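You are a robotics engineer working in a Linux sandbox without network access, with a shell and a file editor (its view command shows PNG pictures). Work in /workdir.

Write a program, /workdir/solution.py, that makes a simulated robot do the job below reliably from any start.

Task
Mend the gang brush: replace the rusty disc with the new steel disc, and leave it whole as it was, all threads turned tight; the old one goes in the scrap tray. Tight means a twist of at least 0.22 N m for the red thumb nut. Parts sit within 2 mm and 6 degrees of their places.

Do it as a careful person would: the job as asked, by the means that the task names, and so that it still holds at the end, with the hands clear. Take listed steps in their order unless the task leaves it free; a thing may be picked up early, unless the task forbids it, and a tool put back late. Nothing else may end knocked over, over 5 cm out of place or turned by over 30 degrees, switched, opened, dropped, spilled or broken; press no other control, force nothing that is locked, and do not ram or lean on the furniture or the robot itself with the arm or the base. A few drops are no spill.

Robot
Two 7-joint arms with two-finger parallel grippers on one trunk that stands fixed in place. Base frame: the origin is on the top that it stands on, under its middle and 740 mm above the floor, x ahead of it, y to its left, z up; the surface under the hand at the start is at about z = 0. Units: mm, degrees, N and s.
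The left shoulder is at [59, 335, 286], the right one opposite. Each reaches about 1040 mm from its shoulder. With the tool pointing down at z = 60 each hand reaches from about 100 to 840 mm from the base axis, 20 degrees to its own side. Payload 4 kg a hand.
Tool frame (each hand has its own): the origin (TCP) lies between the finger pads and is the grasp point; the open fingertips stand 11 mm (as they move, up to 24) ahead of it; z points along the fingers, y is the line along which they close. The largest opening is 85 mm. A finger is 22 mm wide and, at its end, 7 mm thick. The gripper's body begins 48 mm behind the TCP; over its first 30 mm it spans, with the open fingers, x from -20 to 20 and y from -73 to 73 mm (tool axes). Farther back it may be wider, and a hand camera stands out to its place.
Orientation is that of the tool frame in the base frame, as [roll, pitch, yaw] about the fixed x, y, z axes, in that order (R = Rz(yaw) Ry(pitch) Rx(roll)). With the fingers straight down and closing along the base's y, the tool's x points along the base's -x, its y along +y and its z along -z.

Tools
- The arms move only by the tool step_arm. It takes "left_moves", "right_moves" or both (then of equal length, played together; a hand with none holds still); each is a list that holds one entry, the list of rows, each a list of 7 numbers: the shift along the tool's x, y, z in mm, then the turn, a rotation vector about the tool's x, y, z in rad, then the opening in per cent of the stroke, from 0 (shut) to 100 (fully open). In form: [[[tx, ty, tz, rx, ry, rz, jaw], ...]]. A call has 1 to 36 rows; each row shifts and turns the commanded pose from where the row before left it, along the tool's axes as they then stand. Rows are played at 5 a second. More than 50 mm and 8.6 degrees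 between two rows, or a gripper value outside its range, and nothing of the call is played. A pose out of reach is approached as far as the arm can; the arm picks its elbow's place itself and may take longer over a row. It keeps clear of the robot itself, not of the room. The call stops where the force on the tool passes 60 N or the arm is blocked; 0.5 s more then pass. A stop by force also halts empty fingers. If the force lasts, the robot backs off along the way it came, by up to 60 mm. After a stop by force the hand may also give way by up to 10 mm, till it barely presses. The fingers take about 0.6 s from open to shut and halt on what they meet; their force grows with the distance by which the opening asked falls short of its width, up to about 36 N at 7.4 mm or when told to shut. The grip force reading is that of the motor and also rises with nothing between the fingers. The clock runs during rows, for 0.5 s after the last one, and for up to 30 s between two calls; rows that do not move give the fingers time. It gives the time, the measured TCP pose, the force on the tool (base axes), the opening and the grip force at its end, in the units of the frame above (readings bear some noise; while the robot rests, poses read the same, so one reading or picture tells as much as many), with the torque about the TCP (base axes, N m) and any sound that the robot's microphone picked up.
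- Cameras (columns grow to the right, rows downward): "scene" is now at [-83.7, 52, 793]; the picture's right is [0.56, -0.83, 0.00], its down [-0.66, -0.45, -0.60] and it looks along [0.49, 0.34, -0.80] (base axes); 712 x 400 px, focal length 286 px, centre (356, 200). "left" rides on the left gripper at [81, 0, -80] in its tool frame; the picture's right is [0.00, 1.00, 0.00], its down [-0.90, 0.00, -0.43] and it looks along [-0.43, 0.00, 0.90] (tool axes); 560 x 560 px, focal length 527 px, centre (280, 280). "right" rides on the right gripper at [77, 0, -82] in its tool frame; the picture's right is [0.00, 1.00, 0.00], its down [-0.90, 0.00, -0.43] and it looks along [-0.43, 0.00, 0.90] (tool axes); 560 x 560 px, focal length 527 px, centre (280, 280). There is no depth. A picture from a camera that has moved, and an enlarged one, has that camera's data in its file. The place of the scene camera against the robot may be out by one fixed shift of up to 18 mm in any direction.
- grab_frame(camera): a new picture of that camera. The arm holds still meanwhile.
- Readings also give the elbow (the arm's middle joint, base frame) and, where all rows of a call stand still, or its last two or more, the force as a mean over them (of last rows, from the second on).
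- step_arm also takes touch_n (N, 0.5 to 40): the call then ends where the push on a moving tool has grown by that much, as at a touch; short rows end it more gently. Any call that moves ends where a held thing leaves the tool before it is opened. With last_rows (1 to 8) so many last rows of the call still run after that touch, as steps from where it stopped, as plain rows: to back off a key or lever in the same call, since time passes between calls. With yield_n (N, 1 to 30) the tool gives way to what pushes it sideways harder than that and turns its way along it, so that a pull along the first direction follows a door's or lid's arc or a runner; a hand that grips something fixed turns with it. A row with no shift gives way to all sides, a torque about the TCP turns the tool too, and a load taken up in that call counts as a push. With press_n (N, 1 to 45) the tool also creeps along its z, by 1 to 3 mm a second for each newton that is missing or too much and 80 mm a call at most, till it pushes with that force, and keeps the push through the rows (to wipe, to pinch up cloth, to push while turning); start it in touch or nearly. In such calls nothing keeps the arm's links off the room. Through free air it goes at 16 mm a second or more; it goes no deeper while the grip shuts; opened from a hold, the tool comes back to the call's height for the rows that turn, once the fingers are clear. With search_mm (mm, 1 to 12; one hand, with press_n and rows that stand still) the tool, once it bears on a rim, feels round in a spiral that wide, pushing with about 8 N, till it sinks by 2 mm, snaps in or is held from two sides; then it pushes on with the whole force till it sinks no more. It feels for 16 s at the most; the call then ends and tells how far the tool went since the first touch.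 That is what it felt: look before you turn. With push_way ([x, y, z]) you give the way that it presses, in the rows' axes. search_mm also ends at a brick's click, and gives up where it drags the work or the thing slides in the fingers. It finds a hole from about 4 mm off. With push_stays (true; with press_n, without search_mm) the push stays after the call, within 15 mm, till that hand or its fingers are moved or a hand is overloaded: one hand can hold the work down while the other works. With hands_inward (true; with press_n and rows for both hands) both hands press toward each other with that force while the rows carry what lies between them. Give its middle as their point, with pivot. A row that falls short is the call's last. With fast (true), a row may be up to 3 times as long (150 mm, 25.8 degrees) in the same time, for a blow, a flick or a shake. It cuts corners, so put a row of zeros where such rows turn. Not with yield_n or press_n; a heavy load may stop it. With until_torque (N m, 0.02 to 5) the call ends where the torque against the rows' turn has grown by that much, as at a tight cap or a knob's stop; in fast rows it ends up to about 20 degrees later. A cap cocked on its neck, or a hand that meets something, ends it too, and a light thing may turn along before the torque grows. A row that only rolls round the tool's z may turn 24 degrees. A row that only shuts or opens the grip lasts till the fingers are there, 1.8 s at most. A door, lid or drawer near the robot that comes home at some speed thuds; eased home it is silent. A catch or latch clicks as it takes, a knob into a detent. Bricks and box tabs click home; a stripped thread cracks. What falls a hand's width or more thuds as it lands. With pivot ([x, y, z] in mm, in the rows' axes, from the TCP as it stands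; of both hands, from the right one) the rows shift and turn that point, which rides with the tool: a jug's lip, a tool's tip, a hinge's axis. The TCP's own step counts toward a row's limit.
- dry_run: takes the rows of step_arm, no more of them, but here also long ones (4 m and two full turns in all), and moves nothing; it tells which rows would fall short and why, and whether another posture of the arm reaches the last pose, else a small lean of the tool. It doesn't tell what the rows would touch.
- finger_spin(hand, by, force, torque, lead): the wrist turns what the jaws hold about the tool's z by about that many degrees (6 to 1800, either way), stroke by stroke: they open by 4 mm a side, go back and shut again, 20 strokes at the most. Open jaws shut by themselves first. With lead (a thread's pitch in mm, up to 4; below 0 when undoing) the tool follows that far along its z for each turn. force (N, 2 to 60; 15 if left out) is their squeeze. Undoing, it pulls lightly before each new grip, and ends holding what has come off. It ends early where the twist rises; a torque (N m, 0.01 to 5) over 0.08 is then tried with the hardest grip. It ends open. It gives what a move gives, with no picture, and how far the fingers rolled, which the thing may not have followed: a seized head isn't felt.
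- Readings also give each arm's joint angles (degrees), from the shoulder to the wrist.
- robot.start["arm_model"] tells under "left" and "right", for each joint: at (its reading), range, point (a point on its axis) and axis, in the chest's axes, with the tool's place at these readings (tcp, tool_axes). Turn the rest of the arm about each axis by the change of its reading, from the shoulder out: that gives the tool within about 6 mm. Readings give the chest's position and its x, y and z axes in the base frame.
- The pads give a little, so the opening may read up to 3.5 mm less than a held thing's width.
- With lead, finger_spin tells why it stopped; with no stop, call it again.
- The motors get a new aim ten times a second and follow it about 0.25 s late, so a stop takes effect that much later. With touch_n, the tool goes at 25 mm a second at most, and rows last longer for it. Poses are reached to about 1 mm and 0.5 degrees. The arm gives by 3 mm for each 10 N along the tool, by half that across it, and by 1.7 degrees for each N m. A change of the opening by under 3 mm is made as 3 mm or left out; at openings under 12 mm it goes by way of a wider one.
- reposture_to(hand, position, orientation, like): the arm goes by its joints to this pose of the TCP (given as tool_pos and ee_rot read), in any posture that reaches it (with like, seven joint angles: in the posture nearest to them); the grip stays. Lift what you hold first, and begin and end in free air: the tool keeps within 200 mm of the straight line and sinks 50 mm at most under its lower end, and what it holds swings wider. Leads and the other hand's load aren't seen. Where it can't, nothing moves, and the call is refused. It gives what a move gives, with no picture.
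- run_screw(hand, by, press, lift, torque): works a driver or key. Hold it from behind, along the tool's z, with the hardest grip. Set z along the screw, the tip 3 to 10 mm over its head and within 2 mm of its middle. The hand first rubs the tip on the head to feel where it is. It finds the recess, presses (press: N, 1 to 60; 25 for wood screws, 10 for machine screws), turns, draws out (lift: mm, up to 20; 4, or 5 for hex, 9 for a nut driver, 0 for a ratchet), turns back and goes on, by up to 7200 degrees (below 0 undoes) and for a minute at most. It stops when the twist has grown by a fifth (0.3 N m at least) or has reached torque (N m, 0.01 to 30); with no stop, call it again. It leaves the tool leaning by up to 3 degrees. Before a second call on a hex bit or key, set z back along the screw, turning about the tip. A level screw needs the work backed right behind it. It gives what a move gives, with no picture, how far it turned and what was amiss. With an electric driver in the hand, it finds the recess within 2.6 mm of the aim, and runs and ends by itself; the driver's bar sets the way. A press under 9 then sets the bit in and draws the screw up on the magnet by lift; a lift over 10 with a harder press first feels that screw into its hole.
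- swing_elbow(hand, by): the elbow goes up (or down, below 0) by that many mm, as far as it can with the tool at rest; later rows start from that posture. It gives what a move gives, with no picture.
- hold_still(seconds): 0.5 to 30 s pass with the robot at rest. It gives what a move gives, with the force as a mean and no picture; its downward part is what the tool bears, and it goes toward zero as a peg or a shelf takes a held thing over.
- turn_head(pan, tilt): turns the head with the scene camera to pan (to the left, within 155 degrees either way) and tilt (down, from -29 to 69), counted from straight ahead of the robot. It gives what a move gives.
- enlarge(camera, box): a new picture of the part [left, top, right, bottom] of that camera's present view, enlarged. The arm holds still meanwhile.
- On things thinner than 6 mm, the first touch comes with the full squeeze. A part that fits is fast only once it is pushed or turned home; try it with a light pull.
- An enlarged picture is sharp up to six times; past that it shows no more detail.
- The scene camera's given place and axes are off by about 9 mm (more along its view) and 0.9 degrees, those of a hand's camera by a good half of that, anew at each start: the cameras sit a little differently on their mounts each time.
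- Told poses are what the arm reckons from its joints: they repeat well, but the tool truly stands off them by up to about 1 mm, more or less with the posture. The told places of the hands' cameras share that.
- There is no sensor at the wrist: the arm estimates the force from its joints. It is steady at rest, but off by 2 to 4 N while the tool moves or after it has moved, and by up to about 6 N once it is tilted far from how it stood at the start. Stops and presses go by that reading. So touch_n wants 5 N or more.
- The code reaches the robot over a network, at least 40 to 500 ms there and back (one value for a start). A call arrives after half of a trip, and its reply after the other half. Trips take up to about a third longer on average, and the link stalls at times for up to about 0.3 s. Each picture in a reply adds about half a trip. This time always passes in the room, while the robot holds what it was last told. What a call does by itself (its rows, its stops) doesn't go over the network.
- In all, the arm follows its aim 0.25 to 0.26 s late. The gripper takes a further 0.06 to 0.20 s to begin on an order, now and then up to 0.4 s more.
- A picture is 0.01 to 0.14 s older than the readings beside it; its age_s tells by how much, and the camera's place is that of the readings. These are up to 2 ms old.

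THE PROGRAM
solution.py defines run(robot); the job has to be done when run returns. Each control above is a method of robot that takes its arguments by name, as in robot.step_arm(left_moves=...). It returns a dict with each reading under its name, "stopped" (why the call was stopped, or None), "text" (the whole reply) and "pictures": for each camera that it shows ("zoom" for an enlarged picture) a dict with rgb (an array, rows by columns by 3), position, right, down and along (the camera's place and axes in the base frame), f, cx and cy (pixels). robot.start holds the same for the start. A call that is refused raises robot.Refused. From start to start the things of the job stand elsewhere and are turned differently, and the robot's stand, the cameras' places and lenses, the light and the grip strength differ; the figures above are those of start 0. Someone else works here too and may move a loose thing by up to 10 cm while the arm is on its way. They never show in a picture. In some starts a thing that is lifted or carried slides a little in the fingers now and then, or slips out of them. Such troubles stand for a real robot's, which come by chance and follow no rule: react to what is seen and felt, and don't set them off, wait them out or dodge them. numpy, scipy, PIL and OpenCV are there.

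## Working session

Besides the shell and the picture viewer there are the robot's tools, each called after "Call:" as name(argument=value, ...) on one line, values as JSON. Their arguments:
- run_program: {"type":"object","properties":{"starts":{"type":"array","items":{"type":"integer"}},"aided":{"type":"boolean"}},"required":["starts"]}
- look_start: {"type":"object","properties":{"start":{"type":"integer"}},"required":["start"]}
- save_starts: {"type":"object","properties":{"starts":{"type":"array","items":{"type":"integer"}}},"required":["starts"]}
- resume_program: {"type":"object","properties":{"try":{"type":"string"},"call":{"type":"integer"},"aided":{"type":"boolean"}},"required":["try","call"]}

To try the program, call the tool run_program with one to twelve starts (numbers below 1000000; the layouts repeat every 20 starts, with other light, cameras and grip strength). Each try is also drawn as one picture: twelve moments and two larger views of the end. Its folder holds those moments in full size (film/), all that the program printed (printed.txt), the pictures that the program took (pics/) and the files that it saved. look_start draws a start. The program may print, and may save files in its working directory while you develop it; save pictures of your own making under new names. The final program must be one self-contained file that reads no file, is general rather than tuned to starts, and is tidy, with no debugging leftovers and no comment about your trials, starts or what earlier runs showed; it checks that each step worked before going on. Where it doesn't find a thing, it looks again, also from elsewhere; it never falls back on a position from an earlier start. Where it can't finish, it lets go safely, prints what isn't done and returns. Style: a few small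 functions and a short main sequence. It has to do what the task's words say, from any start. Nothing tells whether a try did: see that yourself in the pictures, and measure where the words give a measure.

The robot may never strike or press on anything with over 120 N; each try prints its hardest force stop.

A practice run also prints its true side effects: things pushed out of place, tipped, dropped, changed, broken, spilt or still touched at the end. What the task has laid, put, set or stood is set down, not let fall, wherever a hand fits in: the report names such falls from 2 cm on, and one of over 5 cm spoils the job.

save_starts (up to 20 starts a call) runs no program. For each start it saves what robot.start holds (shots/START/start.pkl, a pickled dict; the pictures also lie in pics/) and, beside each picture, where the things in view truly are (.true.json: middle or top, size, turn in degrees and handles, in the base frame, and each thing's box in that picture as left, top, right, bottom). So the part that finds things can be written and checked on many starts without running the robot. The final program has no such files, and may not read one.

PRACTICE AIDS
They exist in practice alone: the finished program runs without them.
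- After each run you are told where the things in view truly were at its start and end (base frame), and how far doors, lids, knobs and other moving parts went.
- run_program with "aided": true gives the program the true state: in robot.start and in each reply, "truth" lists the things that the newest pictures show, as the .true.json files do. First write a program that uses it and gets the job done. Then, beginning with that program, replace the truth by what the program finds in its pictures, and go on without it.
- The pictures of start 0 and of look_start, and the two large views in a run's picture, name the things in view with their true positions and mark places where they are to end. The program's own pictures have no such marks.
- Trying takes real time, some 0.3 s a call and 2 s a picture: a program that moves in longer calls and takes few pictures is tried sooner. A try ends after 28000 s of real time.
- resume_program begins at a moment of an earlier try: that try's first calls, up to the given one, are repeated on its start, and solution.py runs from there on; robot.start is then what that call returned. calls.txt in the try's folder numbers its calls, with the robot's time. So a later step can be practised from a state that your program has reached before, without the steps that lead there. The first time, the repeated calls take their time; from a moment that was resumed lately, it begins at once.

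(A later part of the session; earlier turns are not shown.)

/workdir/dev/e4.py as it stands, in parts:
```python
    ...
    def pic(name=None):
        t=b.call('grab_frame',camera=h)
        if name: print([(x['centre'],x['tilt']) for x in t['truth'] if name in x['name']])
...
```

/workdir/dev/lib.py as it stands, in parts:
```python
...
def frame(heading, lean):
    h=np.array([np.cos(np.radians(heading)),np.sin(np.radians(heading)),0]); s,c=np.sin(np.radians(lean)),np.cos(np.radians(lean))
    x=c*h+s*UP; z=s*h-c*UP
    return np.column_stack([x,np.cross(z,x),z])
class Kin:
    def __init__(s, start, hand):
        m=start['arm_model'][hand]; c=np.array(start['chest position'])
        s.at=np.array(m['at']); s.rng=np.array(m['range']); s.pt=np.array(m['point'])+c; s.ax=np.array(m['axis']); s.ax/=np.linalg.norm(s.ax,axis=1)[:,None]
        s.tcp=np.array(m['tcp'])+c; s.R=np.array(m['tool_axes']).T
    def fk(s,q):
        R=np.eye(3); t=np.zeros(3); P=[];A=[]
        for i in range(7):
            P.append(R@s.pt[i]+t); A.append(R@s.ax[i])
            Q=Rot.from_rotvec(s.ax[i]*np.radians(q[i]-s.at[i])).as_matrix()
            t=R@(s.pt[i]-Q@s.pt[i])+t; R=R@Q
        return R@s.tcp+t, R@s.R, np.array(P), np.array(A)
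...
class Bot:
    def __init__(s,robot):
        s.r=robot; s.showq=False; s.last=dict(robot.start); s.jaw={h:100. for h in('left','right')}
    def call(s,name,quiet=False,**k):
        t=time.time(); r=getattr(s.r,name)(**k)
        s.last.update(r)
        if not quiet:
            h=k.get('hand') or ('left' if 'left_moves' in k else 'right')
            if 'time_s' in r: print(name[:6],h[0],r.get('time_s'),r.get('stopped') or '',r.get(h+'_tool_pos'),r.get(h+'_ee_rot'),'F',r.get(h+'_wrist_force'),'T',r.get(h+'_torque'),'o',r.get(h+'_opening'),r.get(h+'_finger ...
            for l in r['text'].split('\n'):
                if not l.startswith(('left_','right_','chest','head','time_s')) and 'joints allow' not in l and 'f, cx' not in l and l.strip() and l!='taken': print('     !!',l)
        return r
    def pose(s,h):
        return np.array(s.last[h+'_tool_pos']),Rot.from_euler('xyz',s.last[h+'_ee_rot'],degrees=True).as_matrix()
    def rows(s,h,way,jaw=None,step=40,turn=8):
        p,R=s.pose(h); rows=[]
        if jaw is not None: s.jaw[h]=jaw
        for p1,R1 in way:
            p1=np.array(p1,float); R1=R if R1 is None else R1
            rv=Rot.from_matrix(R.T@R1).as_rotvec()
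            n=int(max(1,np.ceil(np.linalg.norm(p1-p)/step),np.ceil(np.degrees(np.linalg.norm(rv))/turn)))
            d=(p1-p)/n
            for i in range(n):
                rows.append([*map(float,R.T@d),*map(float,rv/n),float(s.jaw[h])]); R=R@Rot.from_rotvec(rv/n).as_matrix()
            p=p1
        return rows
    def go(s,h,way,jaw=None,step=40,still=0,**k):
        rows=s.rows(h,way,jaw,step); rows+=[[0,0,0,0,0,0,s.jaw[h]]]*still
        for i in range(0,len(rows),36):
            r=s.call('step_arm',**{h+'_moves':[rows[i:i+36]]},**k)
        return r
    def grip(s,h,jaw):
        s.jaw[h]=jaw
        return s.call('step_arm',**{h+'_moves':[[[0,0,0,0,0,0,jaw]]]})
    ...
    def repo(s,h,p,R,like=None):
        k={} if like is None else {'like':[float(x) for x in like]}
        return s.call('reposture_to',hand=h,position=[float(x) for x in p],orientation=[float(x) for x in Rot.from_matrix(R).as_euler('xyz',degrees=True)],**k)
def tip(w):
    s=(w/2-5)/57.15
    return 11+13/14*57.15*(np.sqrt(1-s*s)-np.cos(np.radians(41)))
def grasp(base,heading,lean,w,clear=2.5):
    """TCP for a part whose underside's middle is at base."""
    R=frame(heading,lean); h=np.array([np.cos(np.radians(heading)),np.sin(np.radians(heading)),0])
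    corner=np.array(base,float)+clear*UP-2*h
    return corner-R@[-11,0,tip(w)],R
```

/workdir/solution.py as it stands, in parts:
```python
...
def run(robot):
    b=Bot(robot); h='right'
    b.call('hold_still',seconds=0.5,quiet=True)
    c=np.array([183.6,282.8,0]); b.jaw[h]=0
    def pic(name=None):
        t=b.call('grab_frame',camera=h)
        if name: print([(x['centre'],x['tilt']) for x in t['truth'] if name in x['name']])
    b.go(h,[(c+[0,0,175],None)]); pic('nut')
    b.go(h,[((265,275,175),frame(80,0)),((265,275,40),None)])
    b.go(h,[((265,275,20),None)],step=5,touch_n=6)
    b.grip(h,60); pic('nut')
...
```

View /tmp/m.png

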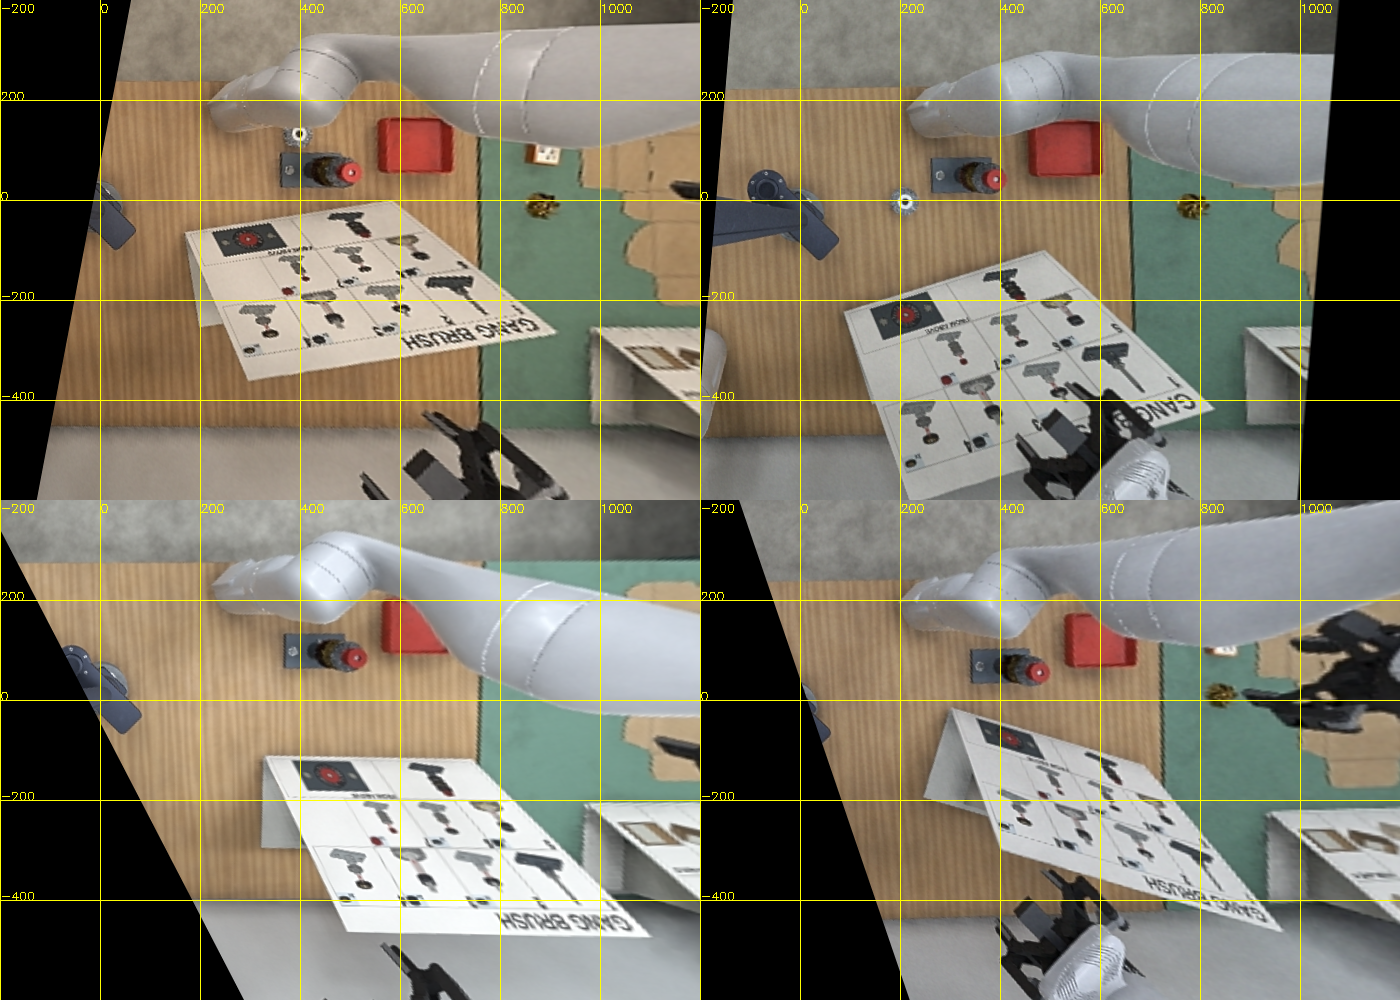

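View /tmp/m2.png

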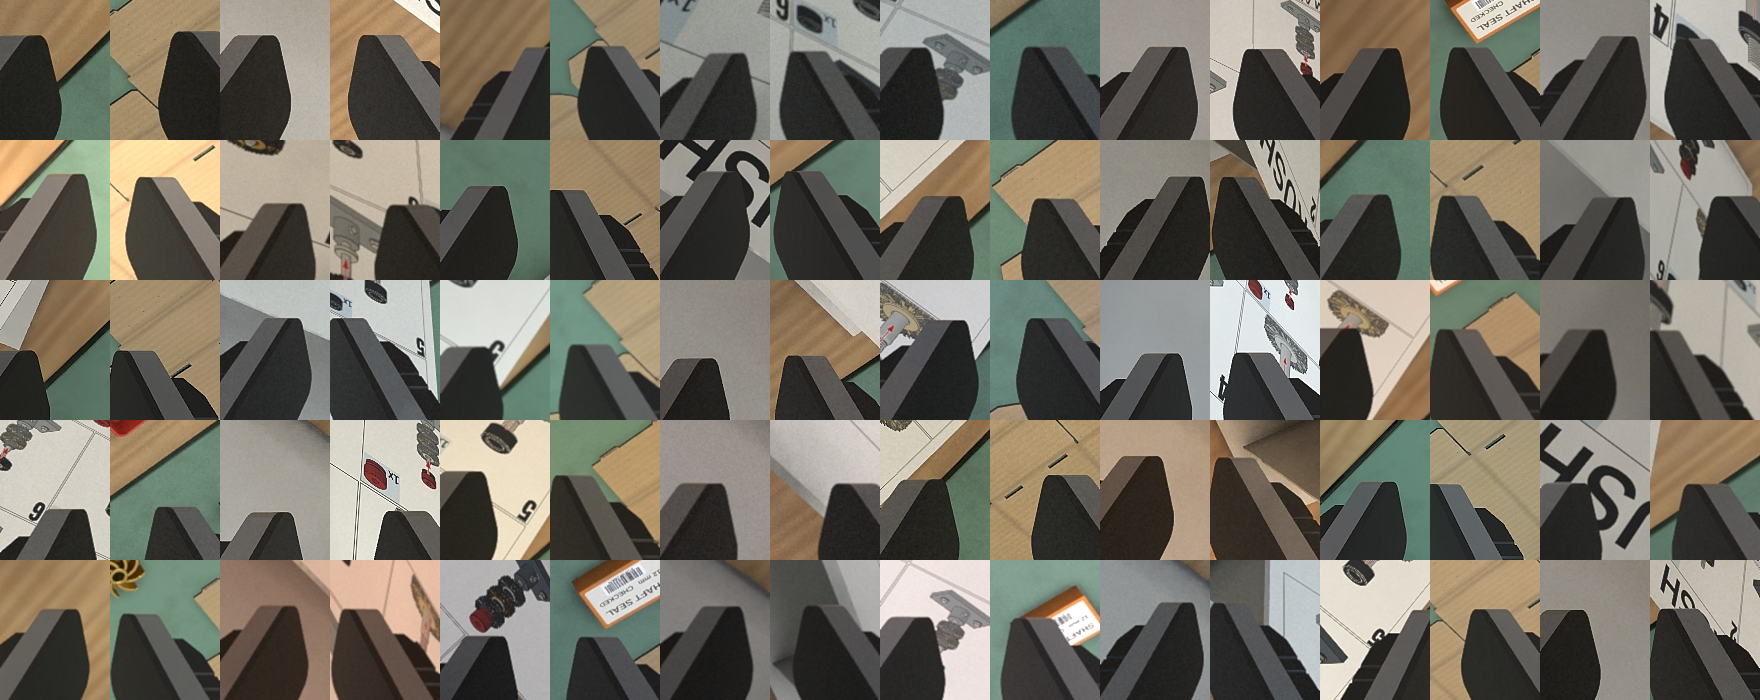

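```bash
cd /workdir/dev; cat > cal.py <<'E'
from lib import *
import cv2, pickle, json, glob
from scipy.optimize import minimize
from scipy.ndimage import map_coordinates
def to_pixels(cam, pts):
    d=(pts-cam['at'])@cam['axes']
    return cam['mid']+cam['f']*d[...,:2]/d[...,2:]
def mount_of(pic,p,R):
    return dict(at=R.T@(pic['position']-p), axes=R.T@np.column_stack([pic['right'],pic['down'],pic['along']]), f=pic['f'], mid=np.array([pic['cx'],pic['cy']])-.5)
def outline(w):
    pts,out=[],[]
    z=tip(w)
    for s in(-1,1):
        for t in np.linspace(0,1,12):
            pts+=[(11,s*(w/2+2+4*t),z),(7-14*t,s*w/2,z),(-11,s*w/2,z-4-16*t)]
            out+=[(.7,0,.7),(0,-s,0),(0,-s,0)]
    return np.array(pts),np.array(out,float)
def calibrate(pic,p,R,w):
    cam=mount_of(pic,p,R); pts,out=outline(w)
    g=cv2.GaussianBlur(np.log(pic['rgb'].astype('f4').max(2)+10),(0,0),1)
    def look(px): return map_coordinates(g,[px[...,1],px[...,0]],order=1,mode='nearest')
    def contrast(c,gap):
        return np.tanh(1.5*(look(to_pixels(c,pts+gap*out))-look(to_pixels(c,pts-gap*out)))).mean(-1)
    grid=np.mgrid[-18:18.1:1.5,-12:12.1:1,-18:18.1:1.5].reshape(3,-1).T
    sc=contrast({**cam,'at':cam['at']+grid[:,None]},1.2)
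    x=np.r_[grid[sc.argmax()],0,0,0]
    def moved(x): return {**cam,'at':cam['at']+x[:3],'axes':Rot.from_rotvec(x[3:]/100).as_matrix()@cam['axes']}
    for gap in(.7,.3):
        r=minimize(lambda x:-contrast(moved(x),gap)+.002*(x[3:]@x[3:]),x,method='Nelder-Mead',options=dict(initial_simplex=x+np.vstack([np.zeros(6),gap*np.eye(6)]),xatol=.02,fatol=1e-4)); x=r.x
    return moved(x),x,contrast(moved(x),1.2)
if __name__=='__main__':
    X=[];rows=[]
    for s in range(20):
        st=pickle.load(open(f'../shots/{s}/start.pkl','rb'))
        for h in('left','right'):
            p=np.array(st[h+'_tool_pos']);R=Rot.from_euler('xyz',st[h+'_ee_rot'],degrees=True).as_matrix()
            t=time.time();cam,x,sc=calibrate(st['pictures'][h],p,R,st[h+'_opening']); X.append(x)
            if s<5 or sc<.6: print(s,h,x,cam['at'],round(sc,2),round(time.time()-t,2))
            im=st['pictures'][h]['rgb'].copy()
            for q in to_pixels(cam,outline(85.1)[0]): cv2.circle(im,tuple(np.round(q).astype(int)),1,(0,255,0),-1)
            rows.append(np.hstack([im[330:,:120],im[330:,440:]]))
    print(np.mean(X,0),np.std(X,0))
    cv2.imwrite('/tmp/m.png',np.vstack([np.hstack(rows[i:i+6]) for i in range(0,24,6)])[...,::-1])
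E
python3 cal.py
```

```text
0 left [-15.85   1.48  11.12  -0.12   0.17   0.8 ] [ 64.85   1.18 -67.58] 0.6 0.52
0 right [-5.45  0.94  3.91 -0.06  0.7   0.21] [ 70.65   1.54 -76.49] 0.63 0.43
1 left [ 5.73 -4.   -7.7   0.49 -1.47  0.76] [ 82.57  -4.3  -87.97] 0.65 0.4
1 right [ 2.85 -1.69 -3.81 -0.74  1.06 -0.04] [ 79.75  -0.89 -84.01] 0.77 0.38
2 left [-4.25  1.94  6.59 -0.16  0.26  0.1 ] [ 72.45   2.3  -74.11] 0.7 0.4
2 right [-0.06 -0.63  0.39  0.12  0.55 -0.48] [ 76.84  -1.03 -80.61] 0.75 0.39
3 left [ 0.97  0.98 -1.52 -0.04  0.5   0.37] [ 77.97   0.65 -81.92] 0.64 0.41
3 right [ 1.2   0.05 -6.2   1.38 -0.67  0.42] [ 77.8    0.55 -86.9 ] 0.73 0.25
4 left [-0.42 -1.37 -3.19  0.14  0.44 -0.86] [ 75.88  -1.64 -83.49] 0.66 0.32
4 right [-0.91 -4.74  5.77 -1.22  0.13  0.68] [ 76.19  -4.14 -74.63] 0.72 0.34
15 right [-3.71  3.89 10.3  -0.27 -0.11  0.07] [ 73.99   3.49 -70.3 ] 0.46 0.37
17 right [-0.9  -1.36 -0.02 -1.49 -0.42  1.23] [ 76.6   -1.16 -80.42] 0.58 0.36
18 left [-1.8   2.38  5.65 -0.26  0.44 -0.82] [ 75.1    1.98 -74.95] 0.56 0.37
19 right [-1.55  6.31  4.2  -0.03 -0.65  0.21] [ 75.75   6.49 -76.1 ] 0.58 0.28
[ 0.57  1.1   0.55  0.02  0.37 -0.07] [4.53 3.54 6.91 0.62 0.73 0.58]
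```

View /tmp/m.png

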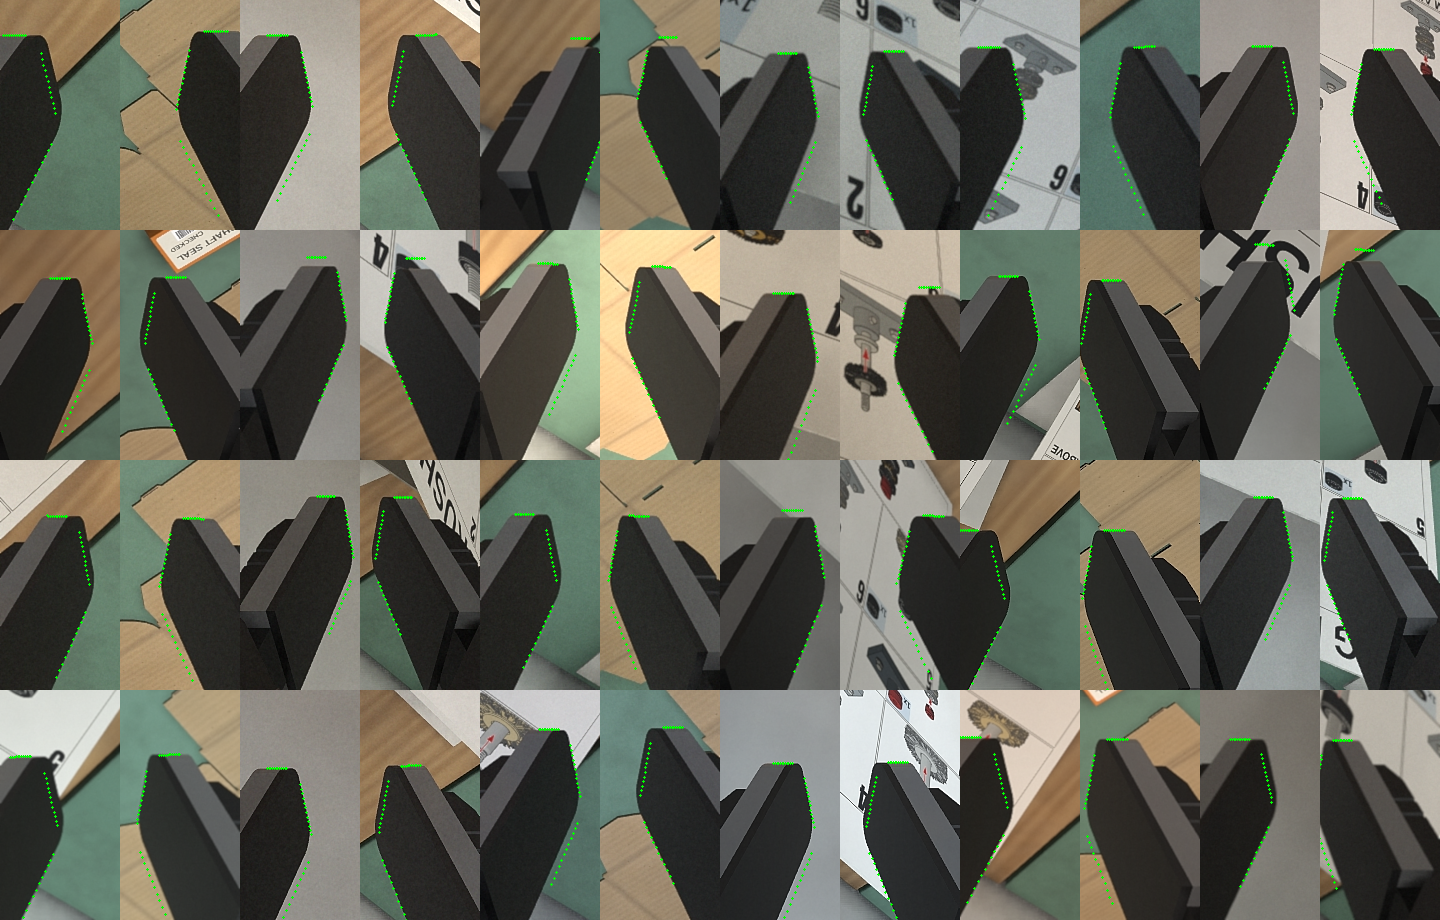

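```bash
cd /workdir/dev; sed -i 's/pts+=\[(11,s\*(w\/2+2+4\*t),z),(7-14\*t,s\*w\/2,z),(-11,s\*w\/2,z-4-16\*t)\]/pts+=[(11-INSET,s*(w\/2+2+3.5*t),z-INSET),(6-12*t,s*w\/2,z),(-11,s*w\/2,z-6-12*t)]/; s/^def outline/INSET=1.2\ndef outline/' cal.py; cat > t3.py <<'E'
import cal
from cal import *
for ins in (.6,1,1.4,1.8,2.2):
    cal.INSET=ins; X=[];S=[]
    for s in range(0,20,2):
        st=pickle.load(open(f'../shots/{s}/start.pkl','rb'))
        for h in('left','right'):
            p=np.array(st[h+'_tool_pos']);R=Rot.from_euler('xyz',st[h+'_ee_rot'],degrees=True).as_matrix()
            cam,x,sc=calibrate(st['pictures'][h],p,R,st[h+'_opening']); X.append(x);S.append(sc)
    print(ins,np.mean(S),np.min(S),np.mean(X,0),np.std(X,0))
E
python3 t3.py; python3 -c "
import cv2
im=cv2.imread('../runs/007_start1/pics/195_right.png')
cv2.imwrite('/tmp/m.png',cv2.resize(im[350:560,0:180],None,fx=4,fy=4,interpolation=cv2.INTER_CUBIC))"
```

```text
0.6 0.84509355 0.6708243 [-1.5   0.35 -0.63 -0.19  1.47 -0.2 ] [5.56 2.93 7.46 0.86 1.08 0.53]
1 0.857656 0.7844024 [-1.15  0.83 -0.16  0.11  0.68 -0.01] [5.52 2.62 7.42 0.31 0.54 0.49]
1.4 0.85614777 0.78295803 [-1.09  0.94 -0.09  0.17  0.19  0.04] [5.45 2.71 7.43 0.35 0.39 0.45]
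1.8 0.8569435 0.78615606 [-1.39  0.89 -0.35  0.14  0.14  0.02] [5.36 2.72 7.44 0.38 0.23 0.42]
2.2 0.858463 0.7873039 [-1.11  0.68 -0.03  0.01 -0.62 -0.07] [5.26 2.66 7.43 0.4  0.49 0.44]
```

View /tmp/m.png

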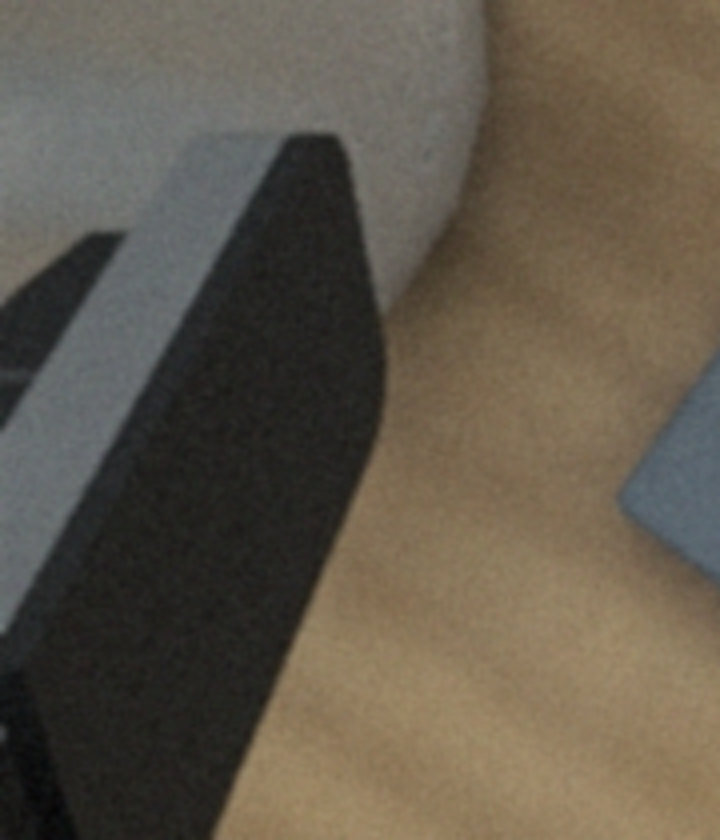

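```bash
cd /workdir/dev; sed -i 's/^INSET=1.2/INSET=1.6/' cal.py; cat > t4.py <<'E'
from cal import *
d='../runs/007_start1/pics/'
def load(n):
    j=json.load(open(d+n+'.json')); j={k:np.array(v) if isinstance(v,list) else v for k,v in j.items()}; j['rgb']=cv2.imread(d+n+'.png')[...,::-1].copy(); return j
st=pickle.load(open('../shots/1/start.pkl','rb'))
p0=np.array(st['right_tool_pos']);R0=Rot.from_euler('xyz',st['right_ee_rot'],degrees=True).as_matrix()
told=mount_of(st['pictures']['right'],p0,R0)
def toolpose(pic):
    R=np.column_stack([pic['right'],pic['down'],pic['along']])@told['axes'].T
    return pic['position']-R@told['at'],R
print(calibrate(st['pictures']['right'],p0,R0,85.2)[1:])
pic=load('197_right'); print(calibrate(pic,*toolpose(pic),85.2)[1:])
pic=load('195_right'); cam,x,sc=calibrate(pic,*toolpose(pic),85.2); print(x,sc)
def world(pic):
    p,R=toolpose(pic); return {**cam,'at':p+R@cam['at'],'axes':R@cam['axes']}
def ortho(pic,c,span,res):
    a=np.arange(-span,span+1e-6,res); P=np.stack([*np.meshgrid(a+c[0],a+c[1]),np.full((len(a),)*2,c[2])],-1)
    px=to_pixels(world(pic),P).astype('f4'); return cv2.remap(pic['rgb'],px[...,0],px[...,1],cv2.INTER_LINEAR),P
def rings(im,radii):
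    g=cv2.GaussianBlur(np.log(im.astype('f4')+15),(0,0),1.2); gx=cv2.Sobel(g,-1,1,0)/8; gy=cv2.Sobel(g,-1,0,1)/8
    a=(gx*gx-gy*gy).sum(2); b=(2*gx*gy).sum(2); n=(gx*gx+gy*gy).sum(2)+.06**2
    m=int(max(radii))+4; y,x=np.mgrid[-m:m+1,-m:m+1]; r=np.hypot(x,y); t=2*np.arctan2(y,x)
    k=sum(np.exp(-.5*(r-q)**2/1.)/np.exp(-.5*(r-q)**2/1.).sum() for q in radii)/len(radii)
    return cv2.filter2D(a/n,-1,k*np.cos(t))+cv2.filter2D(b/n,-1,k*np.sin(t))
for n,c,rad in [('195',(183.85,282.84,127),[4]),('180',(183.85,282.84,127),[4]),('182',(183.85,282.84,127),[4]),('166',(183.85,282.84,127),[4]),('151',(183.85,282.84,127),[4]),('134',(183.85,282.84,127),[4]),('197',(183.85,282.84,127),[4]),
   ('149',(183.85,282.84,88),[15]),('151',(183.85,282.84,88),[15]),('159',(70,191,12),[15]),('161',(70,191,12),[15]),('174',(70,191,12),[15]),('174',(138,165,12),[15]),('174',(90,120,12),[12]),('176',(90,120,12),[12]),('112',(270,279,20),[17,5]),('138',(270,279,20),[17,5]),('143',(270,279,20),[17,5]),('189',(290,460,16),[6.5])]:
    pic=load(n+'_right'); im,P=ortho(pic,c,36,.2); s=rings(im,np.array(rad)/.2); s[np.hypot(*(P[...,:2]-c[:2]).transpose(2,0,1))>6]=-1
    i=np.unravel_index(s.argmax(),s.shape); e=P[i]
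    rr=np.arange(2,30,.25); prof=np.array([rings(im,[r/.2])[i] for r in rr]); pk=[(float(rr[k]),round(float(prof[k]),2)) for k in range(1,len(rr)-1) if prof[k]>max(prof[k-1],prof[k+1],.15)]
    print(n,c,(e-c)[:2],round(s.max(),2),pk,'camz',world(pic)['at'][2].round())
E
python3 t4.py
```

```text
(array([ 1.96,  0.01, -4.86, -0.14,  0.4 ,  0.43]), np.float32(0.8991182))
(array([ 1.6 , -0.14, -5.09, -0.25,  0.69,  0.43]), np.float32(0.72843623))
[ 2.26  0.08 -4.4  -0.   -0.1   0.38] 0.7335475
195 (183.85, 282.84, 127) [-1.4 -0.6] 0.92 [(4.0, 0.92), (5.5, 0.86), (10.5, 0.85)] camz 291.0
180 (183.85, 282.84, 127) [-0.6 -0.4] 0.92 [(4.0, 0.92), (5.75, 0.68), (10.75, 0.27), (19.75, 0.34)] camz 289.0
182 (183.85, 282.84, 127) [-0.2 -0.8] 0.93 [(4.0, 0.93), (7.25, 0.3), (13.75, 0.44)] camz 192.0
166 (183.85, 282.84, 127) [-0.6 -0.6] 0.94 [(4.0, 0.94), (5.0, 0.66), (7.0, 0.58), (15.0, 0.39), (21.25, 0.16)] camz 207.0
151 (183.85, 282.84, 127) [-0.2 -0.6] 0.93 [(4.0, 0.93), (5.25, 0.79), (10.25, 0.79), (18.5, 0.29)] camz 216.0
134 (183.85, 282.84, 127) [-0.6 -0.6] 0.94 [(4.0, 0.94), (5.25, 0.79), (9.25, 0.8), (10.0, 0.75), (19.75, 0.23)] camz 231.0
197 (183.85, 282.84, 127) [-2.6 -1.4] 0.8 [(4.25, 0.82)] camz 251.0
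149 (183.85, 282.84, 88) [-1.2  0. ] 0.68 [(5.0, 0.88), (7.5, 0.81), (14.5, 0.87), (27.25, 0.25)] camz 290.0
151 (183.85, 282.84, 88) [-1.  0.] 0.73 [(5.25, 0.45), (7.0, 0.73), (14.75, 0.77), (27.0, 0.16)] camz 216.0
159 (70, 191, 12) [-0.6 -0.4] 0.76 [(6.25, 0.65), (7.25, 0.85), (14.75, 0.79)] camz 141.0
161 (70, 191, 12) [-0.6 -0.4] 0.7 [(7.25, 0.94), (14.5, 0.9)] camz 201.0
174 (70, 191, 12) [-0.6 -0.6] 0.55 [(6.0, 0.38), (7.5, 0.71), (14.75, 0.6)] camz 143.0
174 (138, 165, 12) [-1.  -0.6] 0.64 [(7.25, 0.9), (14.5, 0.87)] camz 143.0
174 (90, 120, 12) [-0.4  0. ] 0.79 [(6.25, 0.58), (7.25, 0.8), (11.0, 0.72), (11.75, 0.8)] camz 143.0
176 (90, 120, 12) [-0.4  0.4] 0.79 [(6.25, 0.41), (7.25, 0.79), (12.0, 0.79)] camz 203.0
112 (270, 279, 20) [-1.   0.6] 0.62 [(5.25, 0.83), (16.0, 0.41), (16.75, 0.47)] camz 126.0
138 (270, 279, 20) [-2.   0.4] 0.69 [(4.75, 0.93), (16.0, 0.59)] camz 290.0
143 (270, 279, 20) [-1.8 -0.2] 0.69 [(4.75, 0.94), (16.25, 0.56)] camz 256.0
189 (290, 460, 16) [-0.2  0. ] 0.67 [(6.5, 0.67), (15.0, 0.52), (27.25, 0.15)] camz 145.0
```

```bash
cd /workdir/dev; python3 - <<'E'
s=open('lib.py').read()
s=s.replace("s.r=robot; s.showq=False;","s.r=robot; s.showq=False; s.aim={};")
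s=s.replace("p,R=s.pose(h); rows=[]","p,R=s.aim.get(h) or s.pose(h); rows=[]")
s=s.replace("        return rows\n","        s.end=(p,R)\n        return rows\n")
s=s.replace("""            r=s.call('step_arm',**{h+'_moves':[rows[i:i+36]]},**k)
        return r""","""            r=s.call('step_arm',**{h+'_moves':[rows[i:i+36]]},**k)
            if r['stopped']: break
        s.aim[h]=s.pose(h) if r['stopped'] else s.end
        return r""")
s=s.replace("""        return s.call('reposture_to'""","""        s.aim[h]=(np.array(p,float),R)
        return s.call('reposture_to'""")
s=s.replace("not l.startswith(('left_','right_','chest','head','time_s'))","not l.startswith(('left_','right_','chest','head','time_s','stopped','hardest','stops so'))").replace("r.get('stopped') or ''","(r.get('stopped') or '')[11:60]")
s+='''
def planar(k,p,R,seed):
    """posture with the elbow up (joint 3 at 0)"""
    k2=k.rng.copy(); k.rng[2]=0,0
    q=np.array(seed,float); q[2]=0
    from scipy.optimize import least_squares
    def f(x):
        t,Q,_,_=k.fk(np.insert(x,2,0)); return np.r_[(t-p)/300,Rot.from_matrix(R@Q.T).as_rotvec()]
    r=least_squares(f,np.delete(q,2)); k.rng[:]=k2
    return np.insert(r.x,2,0)
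'''
open('lib.py','w').write(s)
E
cat > e5.py <<'E'
def run(robot):
    b=Bot(robot); h='right'; b.showq=True
    b.call('hold_still',seconds=0.5,quiet=True)
    k=Kin(START,h)
    c=np.array([183.3,282.3,0])
    def az(p): return np.degrees(np.arctan2(p[1]+330,p[0]-60))
    def pic(name=None):
        t=b.call('grab_frame',camera=h)
        if name: print([(x['centre'],x['tilt']) for x in t['truth'] if name in x['name']])
    def hover(xy):
        p,R=grasp((xy[0],xy[1],0),az(xy),40,55); hi=np.r_[p[:2],175]
        q=planar(k,hi,R,[az(xy),30,0,100,0,15,0]); print('want',hi,q)
        b.repo(h,hi,R,q); return p,R
    hover(c)
    p,R=hover((138,165))
    b.go(h,[(p,R)],jaw=90); print(p)
    b.call('hold_still',seconds=1)
    b.grip(h,0); b.go(h,[(np.r_[p[:2],175],R)])
    p,R=hover(c); pic('steel'); b.showq=False
    print('target',p)
    for off in [(0,0),(0.7,0),(0,-.7),(-1.2,0),(0,1.2),(2,0),(0,-2),(3,0)]:
        s=p+[*off,0]
        b.go(h,[(s+[0,0,133],R)],quiet=True,still=1); print('off',off,np.array(b.last['right_tool_pos'])-s)
        r=b.go(h,[(s+[0,0,95],R)],step=4,touch_n=8); pic('steel')
    b.go(h,[(p+[0,0,133],R)])
    b.go(h,[(p+[0,0,95],R)],step=4,touch_n=8)
    b.go(h,[(p+[0,0,48],R)],step=4,touch_n=8); pic('steel')
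    b.grip(h,85); pic('steel')
    b.go(h,[(p+[0,0,150],R)])
E
python3 - <<'E'
import pickle
st=pickle.load(open('/workdir/shots/1/start.pkl','rb'))
open('/workdir/dev/st1.py','w').write('START='+repr({k:st[k] for k in('arm_model','chest position')})+'\n')
E
cat lib.py st1.py e5.py > ../solution.py; tail -1 ../runs/007_start1/calls.txt
```

```text
166 242.2 s step_arm
```

Call:
resume_program(try="runs/007_start1", call=166, aided=true)

```text
start 1: the program ran to its end; ended at 303 s after 40 calls; force stops 0; side effects: none; picture: runs/008_start1/film.png
truly, at the start (base frame, mm): steel disc middle [138.0, 165.0, 6.0], turned 139.0 degrees; brass disc middle [184.0, 283.0, 82.0], turned -135.0 degrees; steel disc middle [184.0, 283.0, 106.0], turned -135.0 degrees; red thumb nut middle [184.0, 283.0, 122.0], turned -135.0 degrees; rusty disc middle [184.0, 283.0, 58.0], turned -135.0 degrees; scrap top [290.0, 460.0, 4.0], turned -135.0 degrees; leaflet middle [389.0, 60.0, 133.0], turned -119.0 degrees; scrap tray middle [290.0, 460.0, 15.0], turned -135.0 degrees; brass impeller middle [559.0, 559.0, 9.0], turned -135.0 degrees; seal carton middle [474.0, 643.0, 10.0], turned -51.0 degrees
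truly, at the end (base frame, mm): steel disc middle [184.0, 283.0, 58.0], turned 133.0 degrees; black spacer middle [90.0, 120.0, 6.0], turned -135.0 degrees; brass disc middle [70.0, 191.0, 6.0], turned -134.0 degrees; black spacer middle [198.0, 155.0, 6.0], turned -111.0 degrees; steel disc middle [271.0, 196.0, 6.0], turned -126.0 degrees; red thumb nut middle [270.0, 279.0, 10.0], turned -145.0 degrees; rusty disc middle [290.0, 460.0, 10.0], turned -134.0 degrees; scrap top [290.0, 460.0, 4.0], turned -135.0 degrees; scrap tray middle [290.0, 460.0, 15.0], turned -135.0 degrees; leaflet middle [389.0, 60.0, 133.0], turned -119.0 degrees
truly, parts that move: brown mailer right inner wall turns from 90 (shut) to 0 (open) degrees: 0 at the start, 0 to 0 on the way, 0 at the end; brown mailer right wall top turns from 90 (shut) to 0 (open) degrees: 0 at the start, 0 to 0 on the way, 0 at the end
.0], 0)]
target [182.06 276.17  24.69]
off (0, 0) [ -0.26   0.03 133.31]
step_a r 265.5  [182.5, 276.7, 120.5] [-180.0, -40.2, 78.8] F [-0.1, 2.9, 2.3] T [-0.1, -0.09, 0.01] o 54.2 32.1 3.8s
[([184.0, 283.0, 102.0], 0), ([271.0, 196.0, 6.0], 0)]
off (0.7, 0) [ -0.06   0.13 133.41]
step_a r 269.3  [183.0, 276.7, 120.6] [-179.9, -40.0, 78.8] F [-1.5, 0.5, 1.6] T [-0.11, 0.01, 0.08] o 54.2 31.5 2.9s
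[([184.0, 282.0, 102.0], 0), ([271.0, 196.0, 6.0], 0)]
off (0, -0.7) [ -0.06   0.63 133.71]
step_a r 273.1  [182.3, 276.8, 121.0] [180.0, -40.1, 78.7] F [-0.1, 2.4, 2.0] T [0.02, 0.02, -0.1] o 54.2 31.6 3.3s
[([184.0, 283.0, 102.0], 0), ([271.0, 196.0, 6.0], 0)]
off (-1.2, 0) [ -0.06   0.33 133.21]
step_a r 276.9  [182.0, 277.0, 121.6] [179.8, -40.1, 78.7] F [0.6, -0.2, 2.0] T [-0.09, -0.11, -0.03] o 54.2 31.6 2.9s
[([183.0, 283.0, 103.0], 0), ([271.0, 196.0, 6.0], 0)]
off (0, 1.2) [ -0.06   0.63 133.81]
step_a r 280.7  [182.6, 277.4, 124.5] [179.9, -40.2, 78.7] F [-1.6, -3.8, 5.5] T [0.03, -0.05, 0.08] o 54.2 30.8 2.8s
[([184.0, 283.0, 106.0], 6), ([271.0, 196.0, 6.0], 0)]
off (2, 0) [  0.44   0.93 134.71]
step_a r 284.5  [182.9, 277.3, 124.0] [-179.9, -40.2, 78.8] F [-4.1, -1.6, 4.8] T [0.11, -0.11, 0.11] o 54.2 31.4 2.9s
[([184.0, 283.0, 105.0], 6), ([271.0, 196.0, 6.0], 0)]
off (0, -2) [  0.34   0.73 134.81]
step_a r 288.3  [182.7, 276.7, 123.1] [179.9, -40.3, 78.8] F [-1.4, 2.6, 2.3] T [-0.11, 0.01, 0.18] o 53.9 30.8 2.9s
[([184.0, 283.0, 104.0], 4), ([271.0, 196.0, 6.0], 0)]
off (3, 0) [  0.64   1.33 135.31]
step_a r 292.0 row 9 (right hand): the force on the tool changed [183.8, 278.0, 133.0] [-180.0, -40.0, 78.7] F [-5.1, -1.6, -0.4] T [0.22, -0.24, -0.06] o 53.9 30.3 3.6s
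[([185.0, 284.0, 114.0], 7), ([271.0, 196.0, 6.0], 0)]
step_a r 292.9  [184.1, 275.7, 157.4] [179.9, -40.0, 78.7] F [-1.2, -0.1, -0.9] T [0.12, -0.03, 0.13] o 53.9 30.7 1.0s
step_a r 295.8 row 10 (right hand): the force on the tool change [182.6, 277.1, 124.2] [-180.0, -40.1, 78.7] F [-1.5, 2.3, 0.4] T [0.09, 0.09, 0.07] o 53.9 31.0 3.7s
step_a r 299.0  [182.8, 276.6, 76.7] [179.9, -40.5, 78.9] F [-3.7, 2.0, 6.7] T [0.15, -0.08, 0.15] o 53.9 29.6 4.0s
[([184.0, 283.0, 58.0], 0), ([271.0, 196.0, 6.0], 0)]
step_a r 301.1  [182.8, 276.5, 76.4] [179.9, -40.5, 78.9] F [-2.4, 0.3, 1.9] T [-0.06, -0.2, 0.05] o 71.9 0.0 2.0s
[([184.0, 283.0, 58.0], 0), ([271.0, 196.0, 6.0], 0)]
step_a r 303.2  [183.7, 275.9, 174.9] [-179.7, -40.1, 78.1] F [-1.2, 0.0, -1.9] T [0.39, -0.01, -0.05] o 71.9 0.1 1.3s
```

```bash
cd /workdir; d=$(ls -d runs/* | tail -1); head -24 $d/printed.txt
```

```text
want [182.06 276.17 175.  ] [ 78.43  30.37   0.   108.48  -6.18   1.16   6.32]
repost r 249.4  [182.3, 276.4, 174.8] [-179.8, -39.9, 78.4] F [-2.4, -0.9, -1.1] T [0.44, -0.29, -0.17] o 85.2 0.0 q [77.2, 30.4, -1.7, 108.4, 24.4, 1.4, -24.0] 4.1s
want [137.03 158.82 175.  ] [ 80.78  19.07   0.   130.61   1.05  -9.68  -0.84]
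repost r 251.4  [136.9, 158.8, 174.8] [-179.7, -39.9, 81.0] F [-1.8, 1.1, 1.2] T [0.04, 0.01, -0.22] o 85.2 0.1 q [80.6, 19.1, 0.2, 130.6, 4.8, -9.6, -4.3] 1.4s
step_a r 253.6  [137.1, 159.3, 24.9] [179.9, -40.3, 81.3] F [-2.1, -1.2, 0.5] T [0.36, -0.05, 0.13] o 76.3 0.0 q [80.6, 46.6, -0.2, 135.3, 0.2, -42.1, 0.4] 1.4s
[137.03 158.82  24.69]
hold_s r 255.2  [137.1, 159.2, 24.8] [179.9, -40.2, 81.3] F [-2.1, -1.1, 0.5] T [0.34, -0.05, 0.14] o 76.3 0.2 q [80.6, 46.6, -0.2, 135.3, 0.2, -42.1, 0.4] 0.8s
step_a r 256.9  [136.8, 158.8, 24.9] [-180.0, -40.2, 81.2] F [-1.6, -0.3, 0.4] T [0.01, 0.13, -0.04] o 54.2 31.5 q [80.5, 46.5, -0.3, 135.3, 0.3, -41.9, 0.3] 1.5s
step_a r 259.1  [137.0, 159.1, 173.5] [-179.9, -40.1, 81.2] F [-1.6, 0.2, -0.7] T [0.03, -0.04, -0.04] o 54.2 31.8 q [79.5, 19.4, -1.4, 130.8, -0.6, -10.3, 1.1] 2.1s
want [182.06 276.17 175.  ] [ 78.43  30.37   0.   108.48  -6.18   1.16   6.32]
repost r 261.7  [182.4, 275.6, 175.2] [-179.9, -40.0, 78.8] F [-1.9, -0.9, -0.7] T [0.26, -0.1, -0.13] o 54.2 31.5 q [77.6, 30.3, -0.9, 108.6, -0.9, 1.1, 1.5] 2.2s
[([184.0, 281.0, 157.0], 0), ([271.0, 196.0, 6.0], 0)]
target [182.06 276.17  24.69]
off (0, 0) [ -0.26   0.03 133.31]
step_a r 265.5  [182.5, 276.7, 120.5] [-180.0, -40.2, 78.8] F [-0.1, 2.9, 2.3] T [-0.1, -0.09, 0.01] o 54.2 32.1 3.8s
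[([184.0, 283.0, 102.0], 0), ([271.0, 196.0, 6.0], 0)]
off (0.7, 0) [ -0.06   0.13 133.41]
step_a r 269.3  [183.0, 276.7, 120.6] [-179.9, -40.0, 78.8] F [-1.5, 0.5, 1.6] T [-0.11, 0.01, 0.08] o 54.2 31.5 2.9s
[([184.0, 282.0, 102.0], 0), ([271.0, 196.0, 6.0], 0)]
off (0, -0.7) [ -0.06   0.63 133.71]
step_a r 273.1  [182.3, 276.8, 121.0] [180.0, -40.1, 78.7] F [-0.1, 2.4, 2.0] T [0.02, 0.02, -0.1] o 54.2 31.6 3.3s
[([184.0, 283.0, 102.0], 0), ([271.0, 196.0, 6.0], 0)]
off (-1.2, 0) [ -0.06   0.33 133.21]
step_a r 276.9  [182.0, 277.0, 121.6] [179.8, -40.1, 78.7] F [0.6, -0.2, 2.0] T [-0.09, -0.11, -0.03] o 54.2 31.6 2.9s
```

```bash
cd /workdir/dev; cat > e6.py <<'E'
def run(robot):
    b=Bot(robot); h='right'
    kl=Kin(robot.start,'left'); k=Kin(robot.start,h)
    q=np.array([-135,10,0,80,0,90,-90.]); p,R,_,_=kl.fk(q); b.repo('left',p,R,q)
    b.go(h,[((371,58,380),None)],quiet=True)
    R=frame(80,40); p=np.array([160,220,200.]); b.repo(h,p,R,planar(k,p,R,[80,30,0,100,0,15,0]))
    def rel(d,n=1,still=0,tag='',**kw):
        nonlocal p
        d=np.array(d,float); p=p+d
        r=robot.step_arm(right_moves=[[[*map(float,R.T@d/n),0,0,0,100]]*n+[[0,0,0,0,0,0,100]]*still],**kw)
        print(tag,d,n,kw,'t',r['time_s'],'err',np.array(r['right_tool_pos'])-p,r['right_ee_rot'],'F',r['right_wrist_force'],r['stopped'] or '')
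    def hold():
        r=robot.hold_still(seconds=2); print('hold err',np.array(r['right_tool_pos'])-p,r['right_wrist_force'])
    hold()
    for i in range(2):
        rel((0,0,-100),3); hold(); rel((0,0,100),3); rel((0,0,0))
    for i in range(2):
        rel((0,0,-40),10,touch_n=8); rel((0,0,40),1)
    for d in [(.5,0,0),(.5,0,0),(-1,0,0),(0,.5,0),(0,.5,0),(0,-1,0),(.3,.3,0),(-.3,-.3,0)]: rel(d)
    rel((60,0,0),2); hold(); rel((-60,0,0),2,still=3)
    rel((0,0,-100),10); rel((0,0,100),10); rel((0,0,-50),10,yield_n=3); rel((0,0,50),10,yield_n=3)
E
cat lib.py e6.py > ../solution.py
```

```text
(no output)
```

Call:
run_program(starts=[1])

```text
start 1: the program ran to its end; ended at 60 s after 31 calls; force stops 0; side effects: none; picture: runs/009_start1/film.png
truly, at the start (base frame, mm): steel disc middle [138.0, 165.0, 6.0], turned 139.0 degrees; brass disc middle [184.0, 283.0, 82.0], turned -135.0 degrees; steel disc middle [184.0, 283.0, 106.0], turned -135.0 degrees; red thumb nut middle [184.0, 283.0, 122.0], turned -135.0 degrees; rusty disc middle [184.0, 283.0, 58.0], turned -135.0 degrees; scrap top [290.0, 460.0, 4.0], turned -135.0 degrees; leaflet middle [389.0, 60.0, 133.0], turned -119.0 degrees; scrap tray middle [290.0, 460.0, 15.0], turned -135.0 degrees; brass impeller middle [559.0, 559.0, 9.0], turned -135.0 degrees; seal carton middle [474.0, 643.0, 10.0], turned -51.0 degrees
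truly, at the end (base frame, mm): steel disc middle [138.0, 165.0, 6.0], turned 139.0 degrees; brass disc middle [184.0, 283.0, 82.0], turned -135.0 degrees; steel disc middle [184.0, 283.0, 106.0], turned -135.0 degrees; red thumb nut middle [184.0, 283.0, 122.0], turned -135.0 degrees; rusty disc middle [184.0, 283.0, 58.0], turned -135.0 degrees; scrap top [290.0, 460.0, 4.0], turned -135.0 degrees; leaflet middle [389.0, 60.0, 133.0], turned -119.0 degrees; scrap tray middle [290.0, 460.0, 15.0], turned -135.0 degrees
-39.9, 79.8] F [-1.0, 0.1, 0.4] T [0.08, 0.0, 0.13] o 85.2 0.1 3.5s
hold err [ 0.3 -0.2  0.1] [-1.1, 0.3, 0.3]
 [   0.    0. -100.] 3 {} t 19.3 err [ 0.5 -0.6 -0.6] [-180.0, -40.1, 80.0] F [-1.5, 0.4, -0.1] 
hold err [ 0.4 -0.6 -0.5] [-1.2, 0.5, -0.1]
 [  0.   0. 100.] 3 {} t 23.2 err [ 0.3 -0.5 -0.3] [-179.9, -40.1, 80.0] F [-1.4, 1.0, -0.9] 
 [0. 0. 0.] 1 {} t 24.8 err [ 0.7 -0.3  0.2] [-180.0, -40.1, 80.0] F [-2.5, 1.6, -0.3] 
 [   0.    0. -100.] 3 {} t 26.0 err [-0.7  0.2  0.3] [-180.0, -40.1, 80.1] F [-1.3, 0.3, 1.1] 
hold err [-0.6  0.   0.4] [-1.5, 0.3, 1.1]
 [  0.   0. 100.] 3 {} t 30.0 err [0.5 0.  0.5] [-179.9, -40.1, 80.0] F [-1.7, 1.1, -1.0] 
 [0. 0. 0.] 1 {} t 30.8 err [ 0.5 -0.4  0. ] [-180.0, -40.1, 80.0] F [-1.8, 1.1, -1.1] 
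 [  0.   0. -40.] 10 {'touch_n': 8} t 33.4 err [-0.1  0.1 -0.6] [179.9, -40.0, 80.1] F [-2.8, 0.3, 2.0] 
 [ 0.  0. 40.] 1 {} t 34.3 err [-0.2  0.5  0. ] [-179.9, -40.1, 80.0] F [-0.6, 0.2, -1.9] 
 [  0.   0. -40.] 10 {'touch_n': 8} t 36.9 err [-0.1 -0.1 -1.1] [-180.0, -40.0, 80.0] F [-1.2, 0.4, 1.9] 
 [ 0.  0. 40.] 1 {} t 37.8 err [-0.5 -0.1 -0.5] [-179.9, -40.1, 80.0] F [-1.6, 0.2, -1.8] 
 [0.5 0.  0. ] 1 {} t 38.6 err [ 0.3  0.1 -0.9] [180.0, -40.1, 80.1] F [-1.9, -0.1, -0.2] 
 [0.5 0.  0. ] 1 {} t 39.5 err [ 0.   0.1 -0.9] [180.0, -40.1, 80.0] F [-1.9, -0.1, -0.4] 
 [-1.  0.  0.] 1 {} t 40.3 err [ 0.3  0.9 -0.8] [180.0, -40.1, 80.0] F [-1.9, -0.2, 0.5] 
 [0.  0.5 0. ] 1 {} t 41.1 err [ 0.2  0.3 -1. ] [180.0, -40.1, 80.0] F [-1.8, -0.4, 0.4] 
 [0.  0.5 0. ] 1 {} t 41.9 err [ 0.2 -0.2 -0.9] [180.0, -40.1, 80.0] F [-2.0, -0.2, 0.4] 
 [ 0. -1.  0.] 1 {} t 42.7 err [ 0.2  0.8 -0.9] [180.0, -40.1, 80.0] F [-1.8, -0.3, 0.5] 
 [0.3 0.3 0. ] 1 {} t 43.5 err [-0.1  0.5 -0.9] [180.0, -40.1, 80.0] F [-2.0, -0.3, 0.3] 
 [-0.3 -0.3  0. ] 1 {} t 44.4 err [ 0.2  0.8 -0.9] [180.0, -40.1, 80.0] F [-2.0, -0.3, 0.5] 
 [60.  0.  0.] 2 {} t 45.4 err [-0.7 -0.2 -0.9] [180.0, -40.0, 80.1] F [-1.5, -0.9, 0.3] 
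hold err [-0.2 -0.3 -0.9] [-2.5, -0.3, -0.2]
 [-60.   0.   0.] 2 {} t 49.6 err [ 0.4  0.1 -0.7] [-180.0, -40.1, 80.0] F [-1.6, 0.8, 0.3] 
 [   0.    0. -100.] 10 {} t 52.2 err [ 0.   1.  -0.3] [180.0, -40.0, 80.0] F [-0.4, -0.6, 0.0] 
 [  0.   0. 100.] 10 {} t 54.8 err [-0.2  0.1 -0.4] [180.0, -40.1, 80.0] F [-2.6, -0.4, -1.0] 
 [  0.   0. -50.] 10 {'yield_n': 3} t 57.4 err [ 0.  -0.1 -0.9] [-179.0, -37.8, 79.9] F [-1.9, 0.5, 0.7] 
 [ 0.  0. 50.] 10 {'yield_n': 3} t 60.0 err [ 1.4  2.4 -0.9] [-177.6, -37.6, 78.6] F [-1.9, 0.0, -1.1]
```

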